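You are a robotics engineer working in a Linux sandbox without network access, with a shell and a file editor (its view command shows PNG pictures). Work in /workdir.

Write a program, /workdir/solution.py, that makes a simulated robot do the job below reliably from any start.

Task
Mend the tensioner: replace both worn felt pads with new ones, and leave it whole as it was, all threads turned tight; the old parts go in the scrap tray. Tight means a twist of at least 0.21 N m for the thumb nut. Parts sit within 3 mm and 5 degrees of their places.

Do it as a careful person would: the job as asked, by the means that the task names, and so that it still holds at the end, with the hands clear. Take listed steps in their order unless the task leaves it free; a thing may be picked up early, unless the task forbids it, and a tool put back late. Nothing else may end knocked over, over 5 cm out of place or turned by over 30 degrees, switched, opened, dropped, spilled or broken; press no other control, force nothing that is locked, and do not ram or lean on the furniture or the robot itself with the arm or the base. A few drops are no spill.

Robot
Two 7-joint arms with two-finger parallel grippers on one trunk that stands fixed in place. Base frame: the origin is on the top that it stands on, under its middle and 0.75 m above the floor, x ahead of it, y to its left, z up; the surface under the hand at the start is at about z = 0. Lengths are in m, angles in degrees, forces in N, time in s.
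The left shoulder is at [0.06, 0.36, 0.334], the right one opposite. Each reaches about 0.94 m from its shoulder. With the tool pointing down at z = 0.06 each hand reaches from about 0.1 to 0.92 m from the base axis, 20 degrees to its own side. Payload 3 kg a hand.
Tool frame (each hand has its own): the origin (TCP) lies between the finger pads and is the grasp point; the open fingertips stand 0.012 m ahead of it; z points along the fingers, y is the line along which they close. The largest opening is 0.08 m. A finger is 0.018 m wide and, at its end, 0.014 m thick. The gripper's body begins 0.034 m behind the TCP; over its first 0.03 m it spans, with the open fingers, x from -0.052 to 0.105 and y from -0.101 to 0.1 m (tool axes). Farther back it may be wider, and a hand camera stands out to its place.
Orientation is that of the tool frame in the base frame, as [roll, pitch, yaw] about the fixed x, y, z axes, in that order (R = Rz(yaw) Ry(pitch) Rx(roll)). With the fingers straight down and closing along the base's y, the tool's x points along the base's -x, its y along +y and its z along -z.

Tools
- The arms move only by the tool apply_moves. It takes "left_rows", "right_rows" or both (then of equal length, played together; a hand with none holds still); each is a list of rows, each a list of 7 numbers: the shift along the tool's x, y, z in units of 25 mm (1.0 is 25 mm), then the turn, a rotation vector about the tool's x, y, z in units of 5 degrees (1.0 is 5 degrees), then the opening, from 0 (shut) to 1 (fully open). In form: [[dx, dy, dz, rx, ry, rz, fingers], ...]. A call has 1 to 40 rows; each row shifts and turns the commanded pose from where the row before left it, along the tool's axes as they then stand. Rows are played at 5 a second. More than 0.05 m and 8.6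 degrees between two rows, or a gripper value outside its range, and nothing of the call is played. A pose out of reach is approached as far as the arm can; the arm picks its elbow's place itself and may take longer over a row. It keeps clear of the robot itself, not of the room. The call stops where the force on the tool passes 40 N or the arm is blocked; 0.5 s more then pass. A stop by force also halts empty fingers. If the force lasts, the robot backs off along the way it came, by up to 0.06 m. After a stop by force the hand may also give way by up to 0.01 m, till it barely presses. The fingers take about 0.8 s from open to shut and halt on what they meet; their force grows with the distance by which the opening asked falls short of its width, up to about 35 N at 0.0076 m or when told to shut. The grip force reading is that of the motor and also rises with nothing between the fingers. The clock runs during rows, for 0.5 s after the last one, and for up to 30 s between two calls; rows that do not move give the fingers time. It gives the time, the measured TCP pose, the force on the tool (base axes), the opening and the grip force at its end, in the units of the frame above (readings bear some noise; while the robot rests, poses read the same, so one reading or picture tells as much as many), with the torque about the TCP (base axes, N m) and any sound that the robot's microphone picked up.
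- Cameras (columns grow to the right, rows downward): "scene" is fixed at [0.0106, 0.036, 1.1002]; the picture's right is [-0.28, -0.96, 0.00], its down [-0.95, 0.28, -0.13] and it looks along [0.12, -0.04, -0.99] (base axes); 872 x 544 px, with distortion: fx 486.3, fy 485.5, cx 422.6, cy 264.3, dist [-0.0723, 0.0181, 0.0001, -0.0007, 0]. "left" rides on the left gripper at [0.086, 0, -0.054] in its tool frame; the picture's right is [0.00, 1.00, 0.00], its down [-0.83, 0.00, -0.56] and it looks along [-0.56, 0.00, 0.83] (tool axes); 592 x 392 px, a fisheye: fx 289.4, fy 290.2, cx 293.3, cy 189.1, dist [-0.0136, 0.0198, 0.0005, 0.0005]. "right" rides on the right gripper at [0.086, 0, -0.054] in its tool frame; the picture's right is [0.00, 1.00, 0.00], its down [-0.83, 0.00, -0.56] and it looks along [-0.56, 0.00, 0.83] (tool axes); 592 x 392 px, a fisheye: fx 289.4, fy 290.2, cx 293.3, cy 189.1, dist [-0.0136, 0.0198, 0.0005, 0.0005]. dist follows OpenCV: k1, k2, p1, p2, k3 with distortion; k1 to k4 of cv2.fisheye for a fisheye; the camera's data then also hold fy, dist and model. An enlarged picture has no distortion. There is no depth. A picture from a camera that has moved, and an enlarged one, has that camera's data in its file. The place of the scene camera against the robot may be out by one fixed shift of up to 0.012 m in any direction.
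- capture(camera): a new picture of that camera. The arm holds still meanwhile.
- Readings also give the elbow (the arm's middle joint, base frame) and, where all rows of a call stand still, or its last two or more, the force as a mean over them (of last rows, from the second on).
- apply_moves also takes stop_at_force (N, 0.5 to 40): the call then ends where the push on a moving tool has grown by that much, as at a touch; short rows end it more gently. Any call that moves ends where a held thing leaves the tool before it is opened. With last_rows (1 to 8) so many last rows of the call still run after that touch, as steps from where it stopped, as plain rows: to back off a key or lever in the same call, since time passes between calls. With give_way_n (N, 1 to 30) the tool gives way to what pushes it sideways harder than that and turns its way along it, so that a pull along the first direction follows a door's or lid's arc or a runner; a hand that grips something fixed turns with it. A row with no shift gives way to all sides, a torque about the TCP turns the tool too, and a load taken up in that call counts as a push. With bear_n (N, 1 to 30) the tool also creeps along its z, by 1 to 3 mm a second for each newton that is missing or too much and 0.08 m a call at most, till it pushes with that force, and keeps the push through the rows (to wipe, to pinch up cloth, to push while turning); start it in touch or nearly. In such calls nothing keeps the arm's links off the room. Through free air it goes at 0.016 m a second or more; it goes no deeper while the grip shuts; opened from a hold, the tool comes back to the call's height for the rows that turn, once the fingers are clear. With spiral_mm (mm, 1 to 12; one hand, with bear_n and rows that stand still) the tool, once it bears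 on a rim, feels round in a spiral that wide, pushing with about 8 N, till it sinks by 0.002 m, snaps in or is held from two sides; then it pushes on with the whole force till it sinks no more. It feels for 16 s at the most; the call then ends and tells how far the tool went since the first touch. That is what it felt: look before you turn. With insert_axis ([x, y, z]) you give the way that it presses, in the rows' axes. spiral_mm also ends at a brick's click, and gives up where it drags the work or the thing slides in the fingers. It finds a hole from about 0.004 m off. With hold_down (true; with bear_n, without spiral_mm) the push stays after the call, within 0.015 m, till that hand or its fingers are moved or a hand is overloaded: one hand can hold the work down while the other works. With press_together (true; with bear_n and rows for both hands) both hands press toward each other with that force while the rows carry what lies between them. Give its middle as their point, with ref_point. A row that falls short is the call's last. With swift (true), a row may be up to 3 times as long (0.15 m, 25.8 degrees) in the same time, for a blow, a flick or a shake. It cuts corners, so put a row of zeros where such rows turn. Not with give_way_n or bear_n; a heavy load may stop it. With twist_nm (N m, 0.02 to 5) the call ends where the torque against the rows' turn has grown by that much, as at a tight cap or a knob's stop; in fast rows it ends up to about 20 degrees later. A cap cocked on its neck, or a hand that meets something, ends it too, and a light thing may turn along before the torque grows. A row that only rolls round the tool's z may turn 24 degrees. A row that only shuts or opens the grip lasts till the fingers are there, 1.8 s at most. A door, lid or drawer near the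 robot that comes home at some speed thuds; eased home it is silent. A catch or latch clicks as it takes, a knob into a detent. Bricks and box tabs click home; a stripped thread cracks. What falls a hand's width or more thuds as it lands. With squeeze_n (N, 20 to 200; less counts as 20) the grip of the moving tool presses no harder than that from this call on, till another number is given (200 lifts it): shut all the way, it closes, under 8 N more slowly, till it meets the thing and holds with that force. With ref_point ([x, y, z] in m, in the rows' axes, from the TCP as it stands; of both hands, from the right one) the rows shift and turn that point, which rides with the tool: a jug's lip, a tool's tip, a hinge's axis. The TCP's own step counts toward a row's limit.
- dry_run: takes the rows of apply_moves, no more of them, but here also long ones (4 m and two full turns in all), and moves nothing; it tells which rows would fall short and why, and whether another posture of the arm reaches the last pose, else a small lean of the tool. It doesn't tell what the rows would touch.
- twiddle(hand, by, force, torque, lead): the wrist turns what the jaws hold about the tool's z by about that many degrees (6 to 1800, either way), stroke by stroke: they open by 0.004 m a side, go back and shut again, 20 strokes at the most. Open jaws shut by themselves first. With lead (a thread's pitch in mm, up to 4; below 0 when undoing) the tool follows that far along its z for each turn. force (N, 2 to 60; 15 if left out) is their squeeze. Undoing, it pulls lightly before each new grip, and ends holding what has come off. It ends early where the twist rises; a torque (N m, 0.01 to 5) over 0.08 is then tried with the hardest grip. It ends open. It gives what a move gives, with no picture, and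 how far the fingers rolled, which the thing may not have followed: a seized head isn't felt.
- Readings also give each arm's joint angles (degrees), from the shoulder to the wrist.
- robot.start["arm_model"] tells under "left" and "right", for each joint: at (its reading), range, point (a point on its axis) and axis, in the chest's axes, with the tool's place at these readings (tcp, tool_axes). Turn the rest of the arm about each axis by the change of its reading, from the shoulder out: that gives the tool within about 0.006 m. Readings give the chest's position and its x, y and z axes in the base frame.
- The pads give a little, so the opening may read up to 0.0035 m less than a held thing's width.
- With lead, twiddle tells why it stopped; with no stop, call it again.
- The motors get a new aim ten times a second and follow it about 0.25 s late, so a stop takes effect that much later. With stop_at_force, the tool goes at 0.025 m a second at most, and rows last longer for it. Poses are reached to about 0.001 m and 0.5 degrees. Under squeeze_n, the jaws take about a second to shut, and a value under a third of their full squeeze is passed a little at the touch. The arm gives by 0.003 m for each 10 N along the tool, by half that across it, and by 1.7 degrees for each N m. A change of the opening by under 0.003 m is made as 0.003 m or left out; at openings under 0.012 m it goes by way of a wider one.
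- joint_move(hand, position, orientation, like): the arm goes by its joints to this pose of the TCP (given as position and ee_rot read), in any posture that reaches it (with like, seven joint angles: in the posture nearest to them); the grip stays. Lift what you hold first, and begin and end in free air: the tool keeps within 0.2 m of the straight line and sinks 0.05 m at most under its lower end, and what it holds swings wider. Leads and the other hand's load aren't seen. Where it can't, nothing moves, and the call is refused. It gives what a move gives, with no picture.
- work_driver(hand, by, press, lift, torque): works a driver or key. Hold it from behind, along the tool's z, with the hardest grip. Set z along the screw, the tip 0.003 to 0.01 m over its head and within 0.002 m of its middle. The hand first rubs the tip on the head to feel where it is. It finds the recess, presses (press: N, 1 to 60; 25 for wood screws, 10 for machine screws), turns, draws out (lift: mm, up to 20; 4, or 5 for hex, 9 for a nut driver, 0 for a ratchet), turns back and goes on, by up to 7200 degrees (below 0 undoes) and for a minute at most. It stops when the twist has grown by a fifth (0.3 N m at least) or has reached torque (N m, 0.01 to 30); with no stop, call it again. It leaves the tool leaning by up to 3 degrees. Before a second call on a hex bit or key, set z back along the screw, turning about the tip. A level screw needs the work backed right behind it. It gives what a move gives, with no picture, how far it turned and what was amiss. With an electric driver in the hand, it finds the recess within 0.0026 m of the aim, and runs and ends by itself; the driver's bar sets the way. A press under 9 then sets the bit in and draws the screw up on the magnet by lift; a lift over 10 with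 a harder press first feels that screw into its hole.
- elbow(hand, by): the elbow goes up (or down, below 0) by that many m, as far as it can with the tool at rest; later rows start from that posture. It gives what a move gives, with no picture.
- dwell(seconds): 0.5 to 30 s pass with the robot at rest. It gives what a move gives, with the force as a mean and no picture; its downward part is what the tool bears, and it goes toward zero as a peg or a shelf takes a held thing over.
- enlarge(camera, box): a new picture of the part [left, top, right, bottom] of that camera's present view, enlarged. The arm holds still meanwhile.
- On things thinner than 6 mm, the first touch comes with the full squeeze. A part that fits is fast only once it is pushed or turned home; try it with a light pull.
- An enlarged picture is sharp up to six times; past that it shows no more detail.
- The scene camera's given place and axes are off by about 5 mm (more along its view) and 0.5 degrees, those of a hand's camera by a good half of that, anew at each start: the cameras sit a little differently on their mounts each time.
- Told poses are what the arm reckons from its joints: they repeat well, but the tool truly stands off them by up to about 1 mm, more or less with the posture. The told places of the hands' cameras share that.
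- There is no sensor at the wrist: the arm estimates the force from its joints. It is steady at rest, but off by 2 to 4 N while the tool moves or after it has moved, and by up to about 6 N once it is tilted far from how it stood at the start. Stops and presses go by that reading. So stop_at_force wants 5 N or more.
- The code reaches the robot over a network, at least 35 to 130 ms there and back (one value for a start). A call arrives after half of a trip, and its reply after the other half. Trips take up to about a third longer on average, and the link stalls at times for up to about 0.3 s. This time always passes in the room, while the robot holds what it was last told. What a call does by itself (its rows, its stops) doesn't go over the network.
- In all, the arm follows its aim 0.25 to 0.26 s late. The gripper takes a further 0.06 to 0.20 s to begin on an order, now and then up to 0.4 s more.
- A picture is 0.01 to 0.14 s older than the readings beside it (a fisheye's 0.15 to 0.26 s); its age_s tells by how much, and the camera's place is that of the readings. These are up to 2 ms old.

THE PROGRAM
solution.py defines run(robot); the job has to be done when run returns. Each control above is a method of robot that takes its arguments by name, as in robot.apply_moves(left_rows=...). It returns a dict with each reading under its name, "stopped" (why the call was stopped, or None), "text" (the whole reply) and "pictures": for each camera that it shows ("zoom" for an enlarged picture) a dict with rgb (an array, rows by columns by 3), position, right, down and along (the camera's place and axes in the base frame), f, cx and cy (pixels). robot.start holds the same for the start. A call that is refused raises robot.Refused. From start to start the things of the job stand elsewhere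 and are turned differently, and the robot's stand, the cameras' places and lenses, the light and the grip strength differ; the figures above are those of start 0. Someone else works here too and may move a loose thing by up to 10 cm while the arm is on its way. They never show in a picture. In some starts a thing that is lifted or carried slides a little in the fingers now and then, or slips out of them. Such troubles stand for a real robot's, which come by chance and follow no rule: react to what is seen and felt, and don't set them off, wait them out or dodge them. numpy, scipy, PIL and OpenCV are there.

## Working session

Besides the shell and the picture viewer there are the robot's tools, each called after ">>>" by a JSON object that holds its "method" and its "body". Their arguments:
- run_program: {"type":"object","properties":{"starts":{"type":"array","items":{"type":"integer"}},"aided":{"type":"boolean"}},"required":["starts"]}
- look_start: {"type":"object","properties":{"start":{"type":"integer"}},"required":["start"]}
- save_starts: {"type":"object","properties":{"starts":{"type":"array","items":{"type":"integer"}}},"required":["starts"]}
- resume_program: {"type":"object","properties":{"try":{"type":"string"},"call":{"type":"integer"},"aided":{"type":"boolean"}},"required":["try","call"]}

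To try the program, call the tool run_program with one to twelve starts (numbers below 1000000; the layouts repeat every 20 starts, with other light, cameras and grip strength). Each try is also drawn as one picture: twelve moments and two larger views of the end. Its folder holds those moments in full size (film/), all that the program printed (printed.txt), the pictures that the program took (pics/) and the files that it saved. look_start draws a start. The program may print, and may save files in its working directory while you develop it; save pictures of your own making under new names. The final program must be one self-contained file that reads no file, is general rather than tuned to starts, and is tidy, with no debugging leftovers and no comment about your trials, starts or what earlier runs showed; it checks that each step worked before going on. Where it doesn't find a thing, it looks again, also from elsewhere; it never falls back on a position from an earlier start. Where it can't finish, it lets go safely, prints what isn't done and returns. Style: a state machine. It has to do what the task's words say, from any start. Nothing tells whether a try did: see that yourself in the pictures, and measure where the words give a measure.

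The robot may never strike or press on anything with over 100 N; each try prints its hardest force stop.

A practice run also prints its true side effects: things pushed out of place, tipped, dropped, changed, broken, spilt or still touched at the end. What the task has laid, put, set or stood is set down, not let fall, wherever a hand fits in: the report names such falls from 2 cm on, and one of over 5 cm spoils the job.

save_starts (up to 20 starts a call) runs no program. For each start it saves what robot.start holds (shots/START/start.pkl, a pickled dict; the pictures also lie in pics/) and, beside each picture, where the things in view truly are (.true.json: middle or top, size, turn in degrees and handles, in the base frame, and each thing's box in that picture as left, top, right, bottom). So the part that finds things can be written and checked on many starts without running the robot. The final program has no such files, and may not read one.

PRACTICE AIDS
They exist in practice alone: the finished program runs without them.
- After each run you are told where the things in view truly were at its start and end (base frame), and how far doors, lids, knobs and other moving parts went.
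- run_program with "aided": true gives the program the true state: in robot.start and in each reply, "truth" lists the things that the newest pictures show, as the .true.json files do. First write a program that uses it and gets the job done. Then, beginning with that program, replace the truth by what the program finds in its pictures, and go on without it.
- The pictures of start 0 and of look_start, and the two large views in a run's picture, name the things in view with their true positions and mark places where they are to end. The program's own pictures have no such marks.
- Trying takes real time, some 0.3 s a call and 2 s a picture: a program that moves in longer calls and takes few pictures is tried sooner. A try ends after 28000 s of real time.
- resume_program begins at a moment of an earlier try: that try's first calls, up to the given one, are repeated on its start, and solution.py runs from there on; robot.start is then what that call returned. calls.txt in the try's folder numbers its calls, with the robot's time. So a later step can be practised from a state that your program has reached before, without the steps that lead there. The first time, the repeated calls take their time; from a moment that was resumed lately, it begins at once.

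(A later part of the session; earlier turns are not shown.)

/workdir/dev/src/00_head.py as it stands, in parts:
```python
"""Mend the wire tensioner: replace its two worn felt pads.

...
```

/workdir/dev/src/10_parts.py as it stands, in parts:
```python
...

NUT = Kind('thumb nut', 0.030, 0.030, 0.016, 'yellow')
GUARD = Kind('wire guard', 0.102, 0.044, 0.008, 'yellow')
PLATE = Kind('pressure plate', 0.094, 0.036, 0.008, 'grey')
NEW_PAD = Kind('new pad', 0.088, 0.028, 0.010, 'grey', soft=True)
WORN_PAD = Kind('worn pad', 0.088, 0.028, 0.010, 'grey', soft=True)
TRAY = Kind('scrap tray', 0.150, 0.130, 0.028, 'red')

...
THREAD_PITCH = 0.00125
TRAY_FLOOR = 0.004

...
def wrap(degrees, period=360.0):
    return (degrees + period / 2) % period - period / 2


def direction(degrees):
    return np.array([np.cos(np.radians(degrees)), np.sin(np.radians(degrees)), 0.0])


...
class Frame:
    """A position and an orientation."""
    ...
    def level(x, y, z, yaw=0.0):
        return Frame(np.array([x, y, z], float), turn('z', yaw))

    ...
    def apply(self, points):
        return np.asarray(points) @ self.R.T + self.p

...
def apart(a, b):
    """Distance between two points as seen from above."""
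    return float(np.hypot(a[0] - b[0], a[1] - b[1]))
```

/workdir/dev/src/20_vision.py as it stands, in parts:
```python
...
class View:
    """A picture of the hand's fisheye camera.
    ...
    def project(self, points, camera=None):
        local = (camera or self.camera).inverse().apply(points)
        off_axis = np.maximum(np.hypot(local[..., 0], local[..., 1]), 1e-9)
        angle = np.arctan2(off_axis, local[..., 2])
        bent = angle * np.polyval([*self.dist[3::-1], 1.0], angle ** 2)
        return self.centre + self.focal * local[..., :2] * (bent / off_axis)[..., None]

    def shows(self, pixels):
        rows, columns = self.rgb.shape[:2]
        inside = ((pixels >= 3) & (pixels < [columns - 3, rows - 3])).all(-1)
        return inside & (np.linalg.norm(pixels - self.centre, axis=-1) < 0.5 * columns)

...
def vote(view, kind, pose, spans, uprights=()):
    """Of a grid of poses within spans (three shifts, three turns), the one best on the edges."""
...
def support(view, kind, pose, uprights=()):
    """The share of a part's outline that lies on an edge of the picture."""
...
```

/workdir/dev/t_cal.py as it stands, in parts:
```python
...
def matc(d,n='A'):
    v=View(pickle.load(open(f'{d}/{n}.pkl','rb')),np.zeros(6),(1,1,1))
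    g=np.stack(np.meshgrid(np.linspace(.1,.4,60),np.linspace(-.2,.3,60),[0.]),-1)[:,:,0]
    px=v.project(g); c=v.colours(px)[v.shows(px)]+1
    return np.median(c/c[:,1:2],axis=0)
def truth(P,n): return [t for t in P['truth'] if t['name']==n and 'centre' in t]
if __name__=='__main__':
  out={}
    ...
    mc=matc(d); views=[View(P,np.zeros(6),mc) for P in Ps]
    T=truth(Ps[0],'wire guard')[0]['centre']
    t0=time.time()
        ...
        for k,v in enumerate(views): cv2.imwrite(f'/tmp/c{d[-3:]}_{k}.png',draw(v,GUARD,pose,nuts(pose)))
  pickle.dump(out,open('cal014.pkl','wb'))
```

```bash
cd /workdir/dev; cat > src/25_find.py <<'EOF'

def ground_grid(z, cell):
    """The points of a level grid over the bench, x along the first axis."""
    xs, ys = np.arange(BENCH[0], BENCH[1], cell), np.arange(BENCH[2], BENCH[3], cell)
    return np.stack(np.meshgrid(xs, ys, [z], indexing='ij'), -1)[:, :, 0]


def plan_view(view, grid):
    """The picture laid onto a grid: red and blue over green, and where the picture tells them."""
    pixels = view.project(grid)
    colours = view.colours(pixels) + 4
    ray = view.camera.p - grid
    told = view.shows(pixels) & (ray[..., 2] > 0.3 * np.linalg.norm(ray, axis=-1))
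    return colours[..., 0] / colours[..., 1], colours[..., 2] / colours[..., 1], told


def has_colour(colour, red, blue):
    if colour == 'yellow':
        return (red > 1.3) & (blue < 0.68)
    if colour == 'red':
        return (red > 1.9) & (blue > 0.72)
    if colour == 'grey':
        return (red > 1.2) & (red < 1.9) & (blue > 0.72) & (blue < 1.15)
    return (np.abs(np.log(red)) < 0.16) & (np.abs(np.log(blue)) < 0.11)


def mat_colour(view):
    """The commonest tint of the bench in front of the robot."""
    grid = ground_grid(0.0, 0.005)
    red, blue, told = plan_view(view, grid)
    told &= (np.abs(grid[..., 0] - 0.25) < 0.17) & (np.abs(grid[..., 1]) < 0.3)
    return np.array([np.median(red[told]), 1.0, np.median(blue[told])])


def stencil(kind, yaw, cell):
    """A filter that answers 1 to a patch of this part's shape with nothing like it round it."""
    half = int((np.hypot(kind.length, kind.width) / 2 + 0.014) / cell)
    x, y = np.meshgrid(*[np.arange(-half, half + 1) * cell] * 2, indexing='ij')
    cos, sin, _ = direction(yaw)
    if kind is NUT:
        outside = np.hypot(x, y) - kind.width / 2
    else:
        outside = np.maximum(np.abs(x * cos + y * sin) - kind.length / 2, np.abs(y * cos - x * sin) - kind.width / 2)
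    inner, ring = outside < 0, (outside > 0.005) & (outside < 0.012)
    return (inner / inner.sum() - ring / ring.sum()).astype(np.float32)


def patches(view, kind, top):
    """Rough poses of the patches in a picture that have a part's colour and size, best first."""
    cell = 0.004 if kind is TRAY else 0.002
    grid = ground_grid(top - kind.height / 3, cell)
    red, blue, told = plan_view(view, grid)
    alike = (has_colour(kind.colour, red, blue) & told).astype(np.float32)
    yaws = [0] if kind is NUT else np.arange(0, 180, 7.5)
    best, best_yaw = np.zeros(alike.shape, np.float32), np.zeros(alike.shape, np.float32)
    for yaw in yaws:
        answer = cv2.filter2D(alike, -1, stencil(kind, yaw, cell), borderType=cv2.BORDER_CONSTANT)
        best_yaw[answer > best] = yaw
        best = np.maximum(best, answer)
    found = []
    while len(found) < 8 and best.max() > 0.45:
        at = np.unravel_index(best.argmax(), best.shape)
        found.append(Frame.level(*grid[at][:2], top, float(best_yaw[at])))
        best[np.linalg.norm(grid - grid[at], axis=-1) < 0.025] = 0
    return found


def tint(view, kind, pose):
    """Red and blue over green on a part's top."""
    x, y = np.meshgrid(np.linspace(-0.24, 0.24, 8) * kind.length, np.linspace(-0.3, 0.3, 6) * kind.width)
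    colours = view.colours(view.project(pose.apply(np.stack([x, y, 0 * x], -1)))).reshape(-1, 3) + 4
    red, _, blue = np.median(colours / colours[:, 1:2], axis=0)
    return red, blue


def looks_like(view, kind, pose):
    red, blue = tint(view, kind, pose)
    if kind.soft and (red / blue > WORN_TINT) != (kind is WORN_PAD):
        return False
    return bool(has_colour(kind.colour, red, blue))


def lying(view, kind, guess, span=0.008, uprights=()):
    """The exact pose of a part that lies level near a guess, or None if it is not there."""
    spin = 0 if kind is NUT else 1
    pose = vote(view, kind, guess, (span, span, 0, 0, 0, 6 * spin), uprights)
    pose = vote(view, kind, pose, (0.002, 0.002, 0, 0, 0, 2 * spin), uprights)
    pose = fit(view, kind, pose, (0.003, 0.003, 0, 0, 0, 3 * spin), uprights)
    return pose if support(view, kind, pose, uprights) > 0.7 and looks_like(view, kind, pose) else None


def find(view, kind, top, uprights=lambda pose: ()):
    """The poses of all parts of a kind that lie level in a picture, their tops at that height."""
    found = []
    for guess in patches(view, kind, top):
        pose = lying(view, kind, guess, 0.012, uprights(guess))
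        if pose is not None and all(apart(pose.p, other.p) > 0.02 for other in found):
            found.append(pose)
    return found

EOF
sed -i 's/^TRAY_FLOOR = 0.004/TRAY_FLOOR = 0.004\nWORN_TINT = 1.62\nBENCH = (-0.16, 0.70, -0.62, 0.62)/' src/10_parts.py
cat > t_find.py <<'EOF'
from t_cal import *
cal=pickle.load(open('cal014.pkl','rb'))
names={GUARD:'wire guard',NEW_PAD:'felt pad',TRAY:'scrap tray',PLATE:'pressure plate',WORN_PAD:'worn felt pad',NUT:'thumb nut'}
def report(v,P,kind,top,up=lambda p:()):
    t0=time.time(); s=''
    T=truth(P,names[kind])
    for g in patches(v,kind,top):
        spin=0 if kind is NUT else 1
        pose = vote(v, kind, g, (.012,.012, 0, 0, 0, 6*spin), up(g)); pose = vote(v, kind, pose, (0.002, 0.002, 0, 0, 0, 2*spin), up(g)); pose = fit(v, kind, pose, (0.003, 0.003, 0, 0, 0, 3*spin), up(g))
        sp=support(v,kind,pose,up(g)); r,b=tint(v,kind,pose)
        t=min(T,key=lambda t:apart(t['centre'],pose.p)) if T else None
        if t and apart(t['centre'],pose.p)<.015 and abs(t['centre'][2]+kind.height/2-top)<.005: s+=' [OK %.2f d%.1f y%.1f r%.2f b%.2f]'%(sp,apart(t['centre'],pose.p)*1000,wrap(pose.yaw-t['yaw'],180),r,b)
        elif sp>.4: s+=' [false %.2f %s r%.2f b%.2f]'%(sp,pose.p[:2].round(2),r,b)
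    return (kind.name[:5]+s+' ') if s else ''
if __name__=='__main__':
  for d,(mount,p,R,mc) in cal.items():
    for n in ('A','B','pad125','pad50'):
        try: P=pickle.load(open(f'{d}/{n}.pkl','rb'))
        except: continue
        v=View(P,mount*(n!='A'),mc); t0=time.time()
        s=report(v,P,NEW_PAD,.01)
        if n=='A': s+=report(v,P,GUARD,.064,nuts)+report(v,P,TRAY,.028)
        if n in 'AB': s+=report(v,P,PLATE,.008)+report(v,P,NUT,.016)+report(v,P,GUARD,.008)
        print(d[-3:],n,s,round(time.time()-t0,1))
EOF
python t_find.py
```

```text
100 A new p [OK 0.68 d3.1 y0.1 r1.37 b0.96] [false 0.49 [ 0.46 -0.05] r1.38 b0.98] [OK 0.61 d4.7 y1.7 r1.32 b0.98] wire  [OK 1.00 d3.4 y0.1 r1.72 b0.31] [false 0.65 [0.29 0.11] r1.72 b0.29] [false 0.82 [0.29 0.06] r1.72 b0.34] [false 0.47 [0.29 0.13] r1.68 b0.57] scrap [OK 0.97 d3.8 y0.2 r3.15 b1.04] [false 0.55 [ 0.31 -0.18] r3.05 b1.05] [false 0.95 [ 0.31 -0.23] r3.15 b1.04] [OK 0.50 d14.1 y0.2 r3.19 b1.04] [false 0.43 [ 0.33 -0.21] r3.15 b1.05] [OK 0.15 d11.7 y67.4 r3.13 b1.05] press [false 0.73 [0.29 0.27] r1.37 b0.97] [false 0.43 [-0.12  0.04] r1.55 b0.81] thumb [false 0.42 [ 0.48 -0.03] r1.72 b0.42] wire  [false 0.51 [0.28 0.13] r1.72 b0.40] [false 0.47 [0.28 0.17] r1.72 b0.28]  1.7
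100 B new p [OK 0.70 d1.6 y-0.0 r1.40 b0.94] [OK 0.98 d1.4 y-0.0 r1.38 b0.95] press [false 0.71 [0.06 0.23] r1.38 b0.95] [false 0.41 [0.29 0.26] r1.39 b0.94] [false 0.54 [0.08 0.23] r1.39 b0.94] thumb [false 0.86 [0.63 0.18] r1.72 b0.53] [false 0.54 [0.53 0.08] r1.69 b0.44] [false 0.44 [0.54 0.1 ] r1.69 b0.52] [false 0.41 [0.28 0.04] r1.70 b0.47] wire  [false 0.46 [0.3  0.08] r1.72 b0.38] [false 0.44 [0.3 0.1] r1.72 b0.34] [false 0.42 [0.29 0.06] r1.72 b0.44]  1.3
100 pad125 new p [OK 1.00 d0.8 y0.1 r1.43 b0.92] [false 0.54 [0.27 0.26] r1.43 b0.92] [false 0.56 [0.3  0.27] r1.42 b0.92]  0.4
100 pad50 new p [OK 1.00 d0.5 y0.1 r1.42 b0.92] [false 0.54 [0.3  0.27] r1.41 b0.93] [false 0.53 [0.27 0.26] r1.42 b0.92]  0.5
101 A new p [OK 0.72 d0.7 y0.6 r1.39 b0.98] [OK 0.88 d1.4 y0.3 r1.39 b0.97] [false 0.43 [ 0.5  -0.14] r1.38 b1.00] [false 0.49 [-0.12  0.04] r1.44 b0.89] [false 0.51 [0.2 0.1] r1.39 b0.98] wire  [OK 1.00 d0.6 y-0.2 r1.72 b0.34] [false 0.76 [ 0.29 -0.  ] r1.73 b0.33] [OK 0.83 d11.3 y-0.2 r1.72 b0.39] press [false 0.67 [0.21 0.12] r1.39 b0.98] [false 0.82 [0.37 0.24] r1.39 b0.97] [false 0.41 [ 0.52 -0.17] r1.39 b0.99] [false 0.55 [ 0.49 -0.14] r1.39 b0.99] thumb [false 0.48 [ 0.51 -0.13] r1.73 b0.44] [false 0.49 [ 0.27 -0.03] r1.72 b0.38] [false 0.42 [ 0.3  -0.03] r1.76 b0.37] wire  [false 0.45 [0.28 0.01] r1.71 b0.39]  1.6
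101 B new p [OK 0.79 d0.3 y0.3 r1.40 b0.97] [OK 0.73 d1.2 y-0.0 r1.40 b0.97] [false 0.55 [0.21 0.14] r1.40 b0.97] [false 0.56 [0.2 0.1] r1.40 b0.97] press [false 0.44 [0.37 0.24] r1.40 b0.97] [false 0.46 [0.21 0.12] r1.40 b0.97] thumb [false 0.82 [0.66 0.09] r1.74 b0.55] [false 0.43 [ 0.56 -0.01] r1.72 b0.46] wire  [false 0.43 [ 0.3  -0.02] r1.73 b0.39] [false 0.44 [ 0.3 -0. ] r1.73 b0.36] [false 0.50 [ 0.29 -0.05] r1.70 b0.47]  1.3
101 pad125 new p [OK 1.00 d1.1 y-0.0 r1.43 b0.93] [OK 0.83 d1.9 y-0.1 r1.39 b0.98] [false 0.58 [0.37 0.26] r1.43 b0.94] [false 0.56 [0.38 0.23] r1.43 b0.93]  0.4
101 pad50 new p [OK 1.00 d1.0 y0.1 r1.43 b0.93] [false 0.54 [0.37 0.26] r1.43 b0.93] [false 0.57 [0.38 0.23] r1.43 b0.93]  0.5
102 A new p [OK 0.90 d4.1 y0.9 r1.32 b0.97] [OK 0.91 d3.1 y0.2 r1.33 b0.97] [false 0.43 [-0.12  0.04] r1.43 b0.98] [false 0.52 [ 0.5  -0.19] r1.35 b0.97] [false 0.45 [-0.06  0.02] r1.27 b1.05] wire  [OK 1.00 d1.9 y-0.1 r1.66 b0.31] [false 0.69 [0.29 0.11] r1.67 b0.30] [false 0.82 [0.29 0.06] r1.68 b0.35] [false 0.54 [0.29 0.13] r1.63 b0.58] scrap [OK 0.97 d1.6 y-0.0 r2.51 b1.05] [false 0.57 [ 0.31 -0.19] r2.47 b1.05] [false 0.45 [ 0.29 -0.21] r2.56 b1.04] [false 0.88 [ 0.31 -0.23] r2.51 b1.04] press [false 0.77 [0.38 0.24] r1.33 b0.97] [false 0.75 [0.19 0.24] r1.32 b0.97] [false 0.46 [-0.01 -0.3 ] r1.31 b1.04] [false 0.47 [ 0.5  -0.19] r1.35 b0.97] [false 0.45 [-0.01 -0.3 ] r1.31 b1.04] [false 0.40 [ 0.54 -0.19] r1.35 b0.98] thumb [false 0.53 [0.58 0.12] r1.65 b0.58] [false 0.42 [ 0.48 -0.16] r1.67 b0.41] wire  [false 0.51 [0.29 0.13] r1.65 b0.37] [false 0.44 [0.28 0.16] r1.68 b0.30]  1.8
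102 B new p [OK 0.70 d1.3 y0.2 r1.34 b0.95] [OK 1.00 d0.6 y-0.2 r1.34 b0.94] [false 0.43 [-0.05  0.03] r1.28 b1.05] [false 0.41 [-0.12  0.26] r1.37 b0.95] press [false 0.64 [0.38 0.24] r1.35 b0.94] [false 0.44 [-0.11  0.25] r1.38 b0.94] [false 0.49 [0.37 0.25] r1.35 b0.94] wire  [false 0.40 [0.3  0.08] r1.65 b0.39] [false 0.41 [0.3 0.1] r1.66 b0.38] [false 0.41 [0.3  0.05] r1.65 b0.45]  1.4
102 pad125 new p [OK 1.00 d0.5 y-0.0 r1.39 b0.91] [OK 0.75 d2.7 y0.3 r1.33 b0.98] [OK 0.38 d13.8 y0.2 r1.33 b0.98] [false 0.43 [0.49 0.22] r1.36 b0.95]  0.5
102 pad50 new p [OK 1.00 d0.4 y-0.0 r1.38 b0.91] [false 0.41 [0.5  0.23] r1.35 b0.97] [OK 0.61 d3.8 y0.5 r1.32 b0.98] [false 0.55 [0.37 0.25] r1.38 b0.91]  0.5
103 A new p [OK 0.72 d4.9 y-0.1 r1.42 b0.97] [OK 0.91 d2.9 y-0.8 r1.41 b0.98] [false 0.45 [-0.11  0.05] r1.39 b0.98] [false 0.57 [0.12 0.15] r1.41 b0.98] [false 0.57 [0.11 0.19] r1.41 b0.98] wire  [OK 1.00 d1.8 y-0.1 r1.75 b0.33] [false 0.77 [ 0.29 -0.  ] r1.76 b0.33] [OK 0.77 d14.7 y-0.2 r1.76 b0.37] press [false 0.62 [0.4  0.15] r1.42 b0.97] [false 0.63 [0.11 0.17] r1.41 b0.98] [false 0.42 [-0.01 -0.3 ] r1.38 b1.04] [false 0.46 [0.37 0.01] r1.33 b1.07] thumb [false 0.42 [ 0.64 -0.04] r1.75 b0.56] [false 0.56 [ 0.57 -0.15] r1.72 b0.47] [false 0.45 [ 0.29 -0.03] r1.79 b0.36] wire  [false 0.47 [0.29 0.01] r1.75 b0.38] [false 0.41 [0.28 0.04] r1.76 b0.32]  1.8
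103 B new p [OK 0.73 d0.3 y-0.6 r1.42 b0.96] [OK 0.93 d1.3 y-0.5 r1.43 b0.97] [false 0.44 [0.12 0.15] r1.42 b0.95] [false 0.53 [0.4  0.17] r1.42 b0.97] press [false 0.46 [0.4  0.15] r1.42 b0.97] [false 0.52 [0.12 0.17] r1.42 b0.96] [false 0.40 [-0.11  0.15] r1.45 b0.95] thumb [false 0.40 [0.55 0.05] r1.77 b0.40] [false 0.44 [ 0.28 -0.06] r1.74 b0.47] wire  [false 0.42 [ 0.3 -0. ] r1.76 b0.35] [false 0.47 [ 0.3  -0.05] r1.74 b0.48]  1.6
103 pad125 new p [OK 1.00 d0.9 y-0.4 r1.44 b0.94] [false 0.44 [0.56 0.09] r1.43 b0.98] [false 0.46 [-0.09  0.26] r1.46 b0.96] [OK 0.99 d1.6 y-0.5 r1.41 b0.98] [false 0.48 [0.55 0.09] r1.43 b0.98] [false 0.59 [0.4  0.17] r1.44 b0.95] [false 0.54 [0.41 0.14] r1.45 b0.93]  0.5
103 pad50 new p [OK 1.00 d0.8 y-0.3 r1.45 b0.93] [false 0.54 [0.4  0.17] r1.45 b0.93] [false 0.55 [0.41 0.14] r1.45 b0.93] [false 0.42 [0.3  0.23] r1.36 b1.01]  0.6
104 A new p [OK 0.64 d7.6 y0.0 r1.36 b0.97] [OK 0.86 d7.4 y-0.8 r1.36 b0.97] [false 0.49 [0.65 0.58] r1.36 b0.99] [false 0.49 [ 0.47 -0.14] r1.36 b0.97] [false 0.43 [ 0.5  -0.17] r1.37 b0.97] wire  [OK 1.00 d5.8 y-0.1 r1.70 b0.32] [false 0.77 [0.23 0.17] r1.70 b0.28] [false 0.79 [0.23 0.11] r1.71 b0.33] [false 0.63 [0.24 0.19] r1.61 b0.62] scrap [OK 0.83 d2.9 y-0.1 r3.09 b1.05] [false 0.53 [ 0.25 -0.18] r3.03 b1.05] [false 0.56 [ 0.25 -0.14] r3.01 b1.05] [false 0.56 [ 0.28 -0.16] r3.29 b1.04] [false 0.60 [ 0.24 -0.16] r3.09 b1.05] press [false 0.99 [0.3 0.3] r1.36 b0.97] [false 0.62 [0.09 0.17] r1.36 b0.97] [false 0.47 [-0.04 -0.3 ] r1.32 b1.05] thumb [false 0.42 [ 0.49 -0.13] r1.72 b0.40] [false 0.51 [0.57 0.16] r1.69 b0.58] [false 0.42 [0.51 0.02] r1.66 b0.49] [false 0.61 [0.24 0.24] r1.76 b0.34] wire  [false 0.48 [0.22 0.19] r1.70 b0.40] [false 0.44 [0.23 0.23] r1.71 b0.28] [false 0.43 [0.22 0.17] r1.69 b0.32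] [false 0.42 [0.23 0.26] r1.69 b0.48]  1.9
104 B new p [OK 1.00 d0.6 y-0.7 r1.39 b0.93] [OK 0.91 d2.0 y0.2 r1.39 b0.93] [OK 0.57 d14.2 y0.2 r1.38 b0.93] [false 0.51 [0.07 0.17] r1.39 b0.93] [false 0.59 [0.29 0.3 ] r1.39 b0.93] press [false 0.64 [0.3  0.29] r1.39 b0.93] [false 0.50 [0.29 0.3 ] r1.39 b0.93] [false 0.52 [0.32 0.28] r1.39 b0.93] thumb [false 0.49 [0.5  0.19] r1.72 b0.40] [false 0.54 [0.23 0.08] r1.67 b0.46] wire  [false 0.45 [0.25 0.13] r1.69 b0.38] [false 0.44 [0.25 0.15] r1.70 b0.34] [false 0.43 [0.25 0.1 ] r1.69 b0.46]  1.5
104 pad125 new p [OK 1.00 d0.6 y-0.7 r1.40 b0.92] [OK 0.92 d3.9 y0.2 r1.36 b0.98]  0.5
104 pad50 new p [OK 1.00 d0.4 y-0.7 r1.39 b0.92] [false 0.54 [0.32 0.28] r1.40 b0.91] [false 0.53 [0.29 0.3 ] r1.39 b0.92]  0.5
105 A new p [OK 0.81 d4.1 y-0.9 r1.26 b1.02] [OK 0.68 d5.6 y0.1 r1.27 b1.01] [false 0.57 [0.12 0.08] r1.27 b1.02] [OK 0.65 d2.9 y-1.0 r1.26 b1.02] [false 0.44 [ 0.42 -0.23] r1.36 b0.99] wire  [OK 1.00 d3.7 y0.2 r1.65 b0.31] [false 0.78 [0.29 0.05] r1.67 b0.30] [false 0.78 [0.29 0.01] r1.67 b0.35] scrap [OK 0.00 d13.1 y89.9 r3.08 b1.02] press [false 0.89 [0.29 0.2 ] r1.27 b1.00] [false 0.57 [0.12 0.1 ] r1.27 b1.02] [false 0.45 [-0.01 -0.3 ] r1.31 b1.04] thumb [false 0.42 [ 0.43 -0.24] r1.70 b0.46] [false 0.40 [ 0.58 -0.01] r1.63 b0.63] [false 0.41 [0.27 0.03] r1.70 b0.33] [false 0.43 [0.3  0.11] r1.78 b0.32] wire  [false 0.45 [0.29 0.07] r1.65 b0.36] [false 0.42 [0.28 0.1 ] r1.68 b0.30]  1.8
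105 B new p [OK 0.53 d1.0 y-0.5 r1.37 b0.94] [OK 0.63 d1.4 y0.3 r1.34 b0.95] [false 0.43 [0.12 0.08] r1.36 b0.94] press [false 0.47 [0.3 0.2] r1.34 b0.95] [false 0.44 [0.12 0.1 ] r1.36 b0.94] wire  [false 0.42 [0.3  0.05] r1.68 b0.37] [false 0.45 [0.3 0. ] r1.66 b0.44]  1.4
105 pad125 new p [OK 0.94 d0.7 y0.3 r1.39 b0.93] [false 0.58 [0.28 0.19] r1.39 b0.93] [false 0.54 [0.31 0.21] r1.39 b0.93]  0.4
105 pad50 new p [OK 1.00 d0.8 y0.3 r1.38 b0.93] [false 0.52 [0.28 0.19] r1.38 b0.93] [false 0.56 [0.31 0.21] r1.38 b0.94]  0.5
106 A new p [OK 0.64 d9.4 y-0.1 r1.37 b0.97] [OK 1.00 d10.4 y0.7 r1.36 b0.97] [false 0.40 [-0.13  0.03] r1.52 b0.86] [false 0.40 [ 0.03 -0.29] r1.32 b1.05] [false 0.41 [-0.   -0.29] r1.32 b1.05] wire  [OK 0.99 d7.9 y0.1 r1.70 b0.35] [OK 0.81 d7.8 y0.1 r1.70 b0.35] [false 0.86 [0.29 0.15] r1.72 b0.36] [false 0.47 [0.29 0.23] r1.67 b0.57] scrap [OK 0.73 d5.0 y-0.0 r3.26 b1.06] [false 0.65 [ 0.31 -0.09] r3.24 b1.07] [false 0.65 [ 0.31 -0.13] r3.29 b1.06] [OK 0.18 d8.8 y20.9 r3.21 b1.07] [false 0.42 [ 0.31 -0.07] r3.13 b1.06] press [false 0.70 [0.39 0.36] r1.36 b0.97] [false 0.51 [0.17 0.21] r1.36 b0.97] [false 0.44 [ 0.04 -0.29] r1.32 b1.05] [false 0.42 [-0.  -0.3] r1.32 b1.05] [false 0.42 [-0.05  0.02] r1.31 b1.02] [false 0.50 [-0.02 -0.3 ] r1.33 b1.05] thumb [false 0.68 [0.29 0.3 ] r1.61 b0.65] wire  [false 0.47 [0.29 0.24] r1.71 b0.38] [false 0.48 [0.29 0.28] r1.71 b0.29] [false 0.46 [0.29 0.21] r1.71 b0.31] [false 0.42 [0.3 0.3] r1.71 b0.50]  1.8
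106 B new p [OK 0.80 d0.7 y0.5 r1.40 b0.93] [OK 0.93 d1.7 y-0.7 r1.39 b0.95] [false 0.41 [0.06 0.57] r1.35 b0.98] [false 0.42 [0.18 0.22] r1.40 b0.93] [false 0.58 [0.39 0.35] r1.39 b0.95] press [false 0.53 [0.38 0.37] r1.39 b0.95] [false 0.51 [0.39 0.35] r1.39 b0.95] thumb [false 0.68 [0.66 0.38] r1.72 b0.54] [false 0.43 [0.55 0.26] r1.68 b0.45] [false 0.43 [0.57 0.29] r1.68 b0.53] [false 0.44 [0.56 0.54] r1.51 b0.74] wire  [false 0.41 [0.3  0.18] r1.71 b0.40] [false 0.45 [0.3 0.2] r1.72 b0.36] [false 0.43 [0.3  0.15] r1.72 b0.47]  1.5
107 A new p [OK 0.66 d4.8 y0.3 r1.31 b0.98] [OK 0.87 d7.2 y-0.6 r1.32 b0.97] [false 0.49 [ 0.42 -0.03] r1.33 b0.99] [false 0.57 [0.14 0.15] r1.32 b0.97] wire  [OK 1.00 d5.0 y0.1 r1.67 b0.29] [false 0.73 [0.24 0.1 ] r1.67 b0.28] [false 0.86 [0.24 0.06] r1.67 b0.32] [false 0.59 [0.24 0.13] r1.60 b0.58] scrap [OK 0.97 d3.7 y0.2 r2.87 b1.03] [false 0.58 [ 0.26 -0.19] r2.82 b1.03] [false 0.92 [ 0.26 -0.23] r2.80 b1.03] [false 0.43 [ 0.24 -0.21] r2.86 b1.03] [OK 0.60 d14.9 y0.3 r2.85 b1.03] press [false 0.97 [0.31 0.25] r1.31 b0.98] [false 0.53 [0.12 0.16] r1.31 b0.97] thumb [false 0.55 [0.24 0.17] r1.73 b0.31] wire  [false 0.51 [0.23 0.12] r1.66 b0.34] [false 0.43 [0.23 0.16] r1.67 b0.28] [false 0.44 [0.23 0.09] r1.67 b0.33]  1.9
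107 B new p [OK 0.89 d1.9 y-0.1 r1.37 b0.94] [OK 0.91 d1.7 y0.3 r1.35 b0.94] [false 0.43 [-0.04  0.03] r1.27 b1.06] [false 0.57 [0.13 0.15] r1.37 b0.94] [false 0.50 [0.32 0.27] r1.34 b0.94] [false 0.58 [0.29 0.24] r1.35 b0.94] thumb [false 0.82 [0.59 0.2 ] r1.68 b0.53] [false 0.41 [0.49 0.1 ] r1.65 b0.43] [false 0.41 [0.5  0.12] r1.65 b0.49] wire  [false 0.44 [0.25 0.1 ] r1.64 b0.35] [false 0.41 [0.24 0.06] r1.65 b0.43]  1.5
107 pad125 new p [OK 0.91 d1.4 y0.0 r1.38 b0.93] [false 0.52 [0.32 0.26] r1.38 b0.93] [false 0.52 [0.29 0.24] r1.37 b0.93]  0.6
107 pad50 new p [OK 1.00 d1.1 y-0.0 r1.37 b0.93] [false 0.50 [0.29 0.24] r1.37 b0.93] [false 0.53 [0.32 0.26] r1.37 b0.93]  0.6
108 A new p [OK 0.98 d1.6 y0.2 r1.35 b1.01] [OK 0.95 d0.6 y-0.7 r1.37 b0.98] [OK 0.63 d9.7 y-1.0 r1.37 b0.98] [false 0.56 [0.35 0.25] r1.37 b0.98] wire  [OK 1.00 d0.3 y-0.0 r1.70 b0.31] [false 0.65 [0.29 0.11] r1.72 b0.28] [false 0.81 [0.29 0.06] r1.71 b0.35] [false 0.55 [0.29 0.13] r1.68 b0.56] scrap [OK 0.96 d1.2 y-0.1 r3.31 b1.04] [false 0.55 [ 0.31 -0.19] r3.23 b1.05] [false 0.66 [ 0.31 -0.23] r3.33 b1.04] [false 0.46 [ 0.29 -0.21] r3.37 b1.04] [false 0.44 [ 0.32 -0.21] r3.32 b1.05] [OK 0.15 d13.8 y68.2 r3.29 b1.05] press [false 0.69 [0.15 0.06] r1.35 b1.01] [false 0.62 [0.36 0.27] r1.36 b0.98] [false 0.40 [-0.01 -0.3 ] r1.34 b1.05] [false 0.43 [-0.04 -0.31] r1.34 b1.05] thumb [false 0.41 [0.57 0.03] r1.74 b0.39] [false 0.64 [0.6  0.19] r1.64 b0.55] wire  [false 0.52 [0.28 0.13] r1.68 b0.38] [false 0.47 [0.28 0.16] r1.72 b0.27]  1.9
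108 B new p [OK 0.97 d1.8 y0.3 r1.39 b0.93] [OK 1.00 d1.2 y-0.5 r1.38 b0.96] [false 0.62 [0.35 0.25] r1.38 b0.96] [false 0.52 [0.37 0.29] r1.38 b0.96] press [false 0.52 [0.36 0.27] r1.38 b0.96] [false 0.41 [-0.11  0.25] r1.42 b0.94] thumb [false 0.57 [0.58 0.03] r1.75 b0.43] [false 0.48 [0.62 0.14] r1.72 b0.44] wire  [false 0.40 [0.29 0.1 ] r1.73 b0.33]  1.4
108 pad125 new p [OK 1.00 d1.6 y-0.5 r1.41 b0.91] [false 0.56 [0.37 0.28] r1.41 b0.90] [false 0.53 [0.35 0.25] r1.40 b0.92]  0.4
108 pad50 new p [OK 1.00 d1.5 y-0.5 r1.42 b0.90] [false 0.53 [0.37 0.28] r1.42 b0.91] [false 0.52 [0.35 0.26] r1.42 b0.91]  0.5
116 A new p [OK 0.91 d6.0 y0.1 r1.42 b0.98] [OK 0.92 d6.1 y0.0 r1.42 b0.98] [false 0.41 [-0.01 -0.3 ] r1.38 b1.05] [false 0.44 [-0.12  0.03] r1.49 b0.97] [false 0.53 [ 0.49 -0.25] r1.41 b1.00] wire  [OK 1.00 d3.5 y0.2 r1.77 b0.32] [false 0.76 [ 0.29 -0.  ] r1.77 b0.32] [false 0.60 [ 0.29 -0.06] r1.77 b0.47] press [false 0.76 [0.33 0.21] r1.42 b0.98] [false 0.72 [0.2  0.19] r1.43 b0.98] [false 0.49 [ 0.03 -0.29] r1.37 b1.05] [false 0.45 [-0.  -0.3] r1.38 b1.05] [false 0.52 [-0.03 -0.31] r1.38 b1.04] thumb [false 0.54 [ 0.63 -0.03] r1.76 b0.57] [false 0.48 [ 0.28 -0.03] r1.78 b0.36] [false 0.42 [ 0.55 -0.14] r1.72 b0.49] wire  [false 0.44 [0.28 0.01] r1.76 b0.37]  1.7
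116 B new p [OK 1.00 d1.7 y0.3 r1.43 b0.98] [OK 1.00 d1.1 y-0.1 r1.43 b0.97] press [false 0.71 [0.19 0.19] r1.43 b0.98] [false 0.70 [0.33 0.22] r1.43 b0.97] [false 0.52 [0.31 0.23] r1.43 b0.97] wire  [false 0.45 [ 0.3 -0. ] r1.78 b0.33] [false 0.41 [ 0.29 -0.04] r1.77 b0.41]  1.3
116 pad125 new p [OK 1.00 d0.8 y-0.1 r1.46 b0.93] [OK 0.69 d1.1 y0.6 r1.42 b0.98] [false 0.55 [0.34 0.21] r1.46 b0.93] [false 0.56 [0.32 0.23] r1.45 b0.94] [false 0.52 [0.21 0.19] r1.42 b0.96]  0.4
116 pad50 new p [OK 1.00 d0.6 y-0.1 r1.45 b0.94] [false 0.52 [0.34 0.21] r1.46 b0.94] [false 0.54 [0.32 0.23] r1.45 b0.94]  0.5
118 A new p [OK 0.62 d5.6 y0.2 r1.37 b0.97] [OK 0.97 d2.9 y0.4 r1.37 b0.98] [false 0.45 [ 0.51 -0.17] r1.37 b0.99] [false 0.45 [ 0.53 -0.2 ] r1.38 b0.99] [false 0.42 [0.05 0.21] r1.36 b1.00] wire  [OK 0.99 d2.0 y0.6 r1.73 b0.30] [false 0.72 [0.29 0.05] r1.73 b0.29] [OK 0.86 d10.4 y0.5 r1.73 b0.33] scrap [false 0.63 [ 0.3  -0.24] r3.52 b1.03] [OK 0.00 d6.3 y0.2 r3.53 b1.03] press [false 0.59 [0.24 0.22] r1.37 b0.98] [false 0.43 [ 0.53 -0.2 ] r1.38 b0.99] thumb [false 0.42 [ 0.53 -0.16] r1.70 b0.42] [false 0.42 [0.67 0.1 ] r1.68 b0.60] [false 0.41 [0.28 0.03] r1.72 b0.31] wire  [false 0.41 [0.28 0.1 ] r1.73 b0.29]  1.8
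118 B new p [OK 1.00 d2.0 y-0.1 r1.38 b0.97] [false 0.44 [-0.06 -0.05] r1.37 b1.00] [false 0.43 [-0.12  0.06] r1.63 b0.74] press [false 0.69 [0.23 0.23] r1.38 b0.97] [false 0.42 [-0.11  0.06] r1.63 b0.74] [false 0.49 [0.25 0.23] r1.38 b0.97] wire  [false 0.45 [0.3  0.03] r1.72 b0.35] [false 0.42 [0.3  0.05] r1.72 b0.33] [false 0.44 [0.29 0.01] r1.72 b0.44]  1.3
118 pad125 new p [OK 1.00 d1.1 y-0.1 r1.42 b0.93] [false 0.42 [0.31 0.01] r1.64 b0.37] [false 0.55 [0.22 0.22] r1.42 b0.93]  0.4
118 pad50 new p [OK 1.00 d0.7 y-0.1 r1.42 b0.94] [false 0.50 [0.22 0.22] r1.42 b0.94]  0.5
119 A new p [OK 0.91 d7.5 y-0.0 r1.38 b0.97] [OK 0.99 d9.2 y-0.0 r1.38 b0.99] [false 0.61 [0.2  0.17] r1.38 b0.99] [false 0.45 [ 0.54 -0.14] r1.38 b0.99] wire  [OK 1.00 d5.2 y0.1 r1.73 b0.33] [false 0.76 [ 0.29 -0.  ] r1.74 b0.33] [false 0.62 [ 0.29 -0.06] r1.72 b0.47] press [false 0.43 [ 0.04 -0.29] r1.36 b1.04] [false 0.46 [-0.01 -0.3 ] r1.36 b1.04] [false 0.47 [-0.03 -0.3 ] r1.37 b1.04] [false 0.43 [ 0.54 -0.14] r1.38 b0.99] thumb [false 0.42 [ 0.53 -0.08] r1.72 b0.47] [false 0.50 [ 0.53 -0.1 ] r1.72 b0.42] [false 0.41 [0.55 0.05] r1.68 b0.49] [false 0.52 [0.53 0.29] r1.41 b0.94] wire  [false 0.43 [0.29 0.01] r1.72 b0.37]  1.7
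119 B new p [OK 0.91 d0.8 y0.3 r1.42 b0.94] [OK 0.99 d1.3 y0.1 r1.38 b0.97] [false 0.53 [0.19 0.21] r1.38 b0.97] [false 0.56 [ 0.17 -0.03] r1.42 b0.94] [false 0.60 [0.19 0.17] r1.39 b0.97] [false 0.54 [ 0.14 -0.01] r1.41 b0.94] press [false 0.43 [ 0.16 -0.03] r1.42 b0.94] [false 0.42 [0.19 0.19] r1.38 b0.97] [false 0.42 [-0.11  0.15] r1.42 b0.95] thumb [false 0.43 [ 0.53 -0.09] r1.74 b0.42] [false 0.98 [0.66 0.13] r1.75 b0.53] [false 0.52 [0.57 0.02] r1.72 b0.45] [false 0.44 [0.58 0.04] r1.71 b0.49] wire  [false 0.41 [ 0.3  -0.02] r1.74 b0.37] [false 0.44 [ 0.3 -0. ] r1.74 b0.35] [false 0.41 [ 0.3  -0.05] r1.72 b0.46]  1.4
119 pad125 new p [OK 1.00 d1.3 y0.1 r1.43 b0.93] [false 0.50 [-0.09  0.16] r1.77 b0.69] [false 0.49 [0.48 0.26] r1.38 b0.99] [false 0.55 [0.19 0.21] r1.43 b0.93] [false 0.53 [0.19 0.17] r1.43 b0.93]  0.4
119 pad50 new p [OK 1.00 d1.5 y0.1 r1.43 b0.93] [false 0.54 [0.19 0.21] r1.43 b0.93] [false 0.52 [0.19 0.17] r1.42 b0.93]  0.5
```

```bash
cd /workdir; ls; ls dev dev/src runs | head -100; wc -l dev/src/*.py; nproc; free -g
```

```text
dev
pics
runs
shots
solution.py
start0
dev:
base.py
cal014.pkl
e1.py
e10.py
e2.py
e3.py
e4.py
e5.py
e6.py
e7.py
e8.py
e9.py
log.sh
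mont.py
src
stats.py
t_cal.py
t_find.py

dev/src:
00_head.py
10_parts.py
20_vision.py
25_find.py

runs:
002_start1
003_start0
004_start0
005_start0
006_start0
007_start0
008_start1
009_start1
010_start1
011_start1
012_start1
013_start1
014_start100
014_start101
014_start102
014_start103
014_start104
014_start105
014_start106
014_start107
014_start108
014_start116
014_start118
014_start119
   12 dev/src/00_head.py
   88 dev/src/10_parts.py
  228 dev/src/20_vision.py
  100 dev/src/25_find.py
  428 total
2
               total        used        free      shared  buff/cache   available
Mem:               3           0           3           0           0           3
Swap:              0           0           0
```

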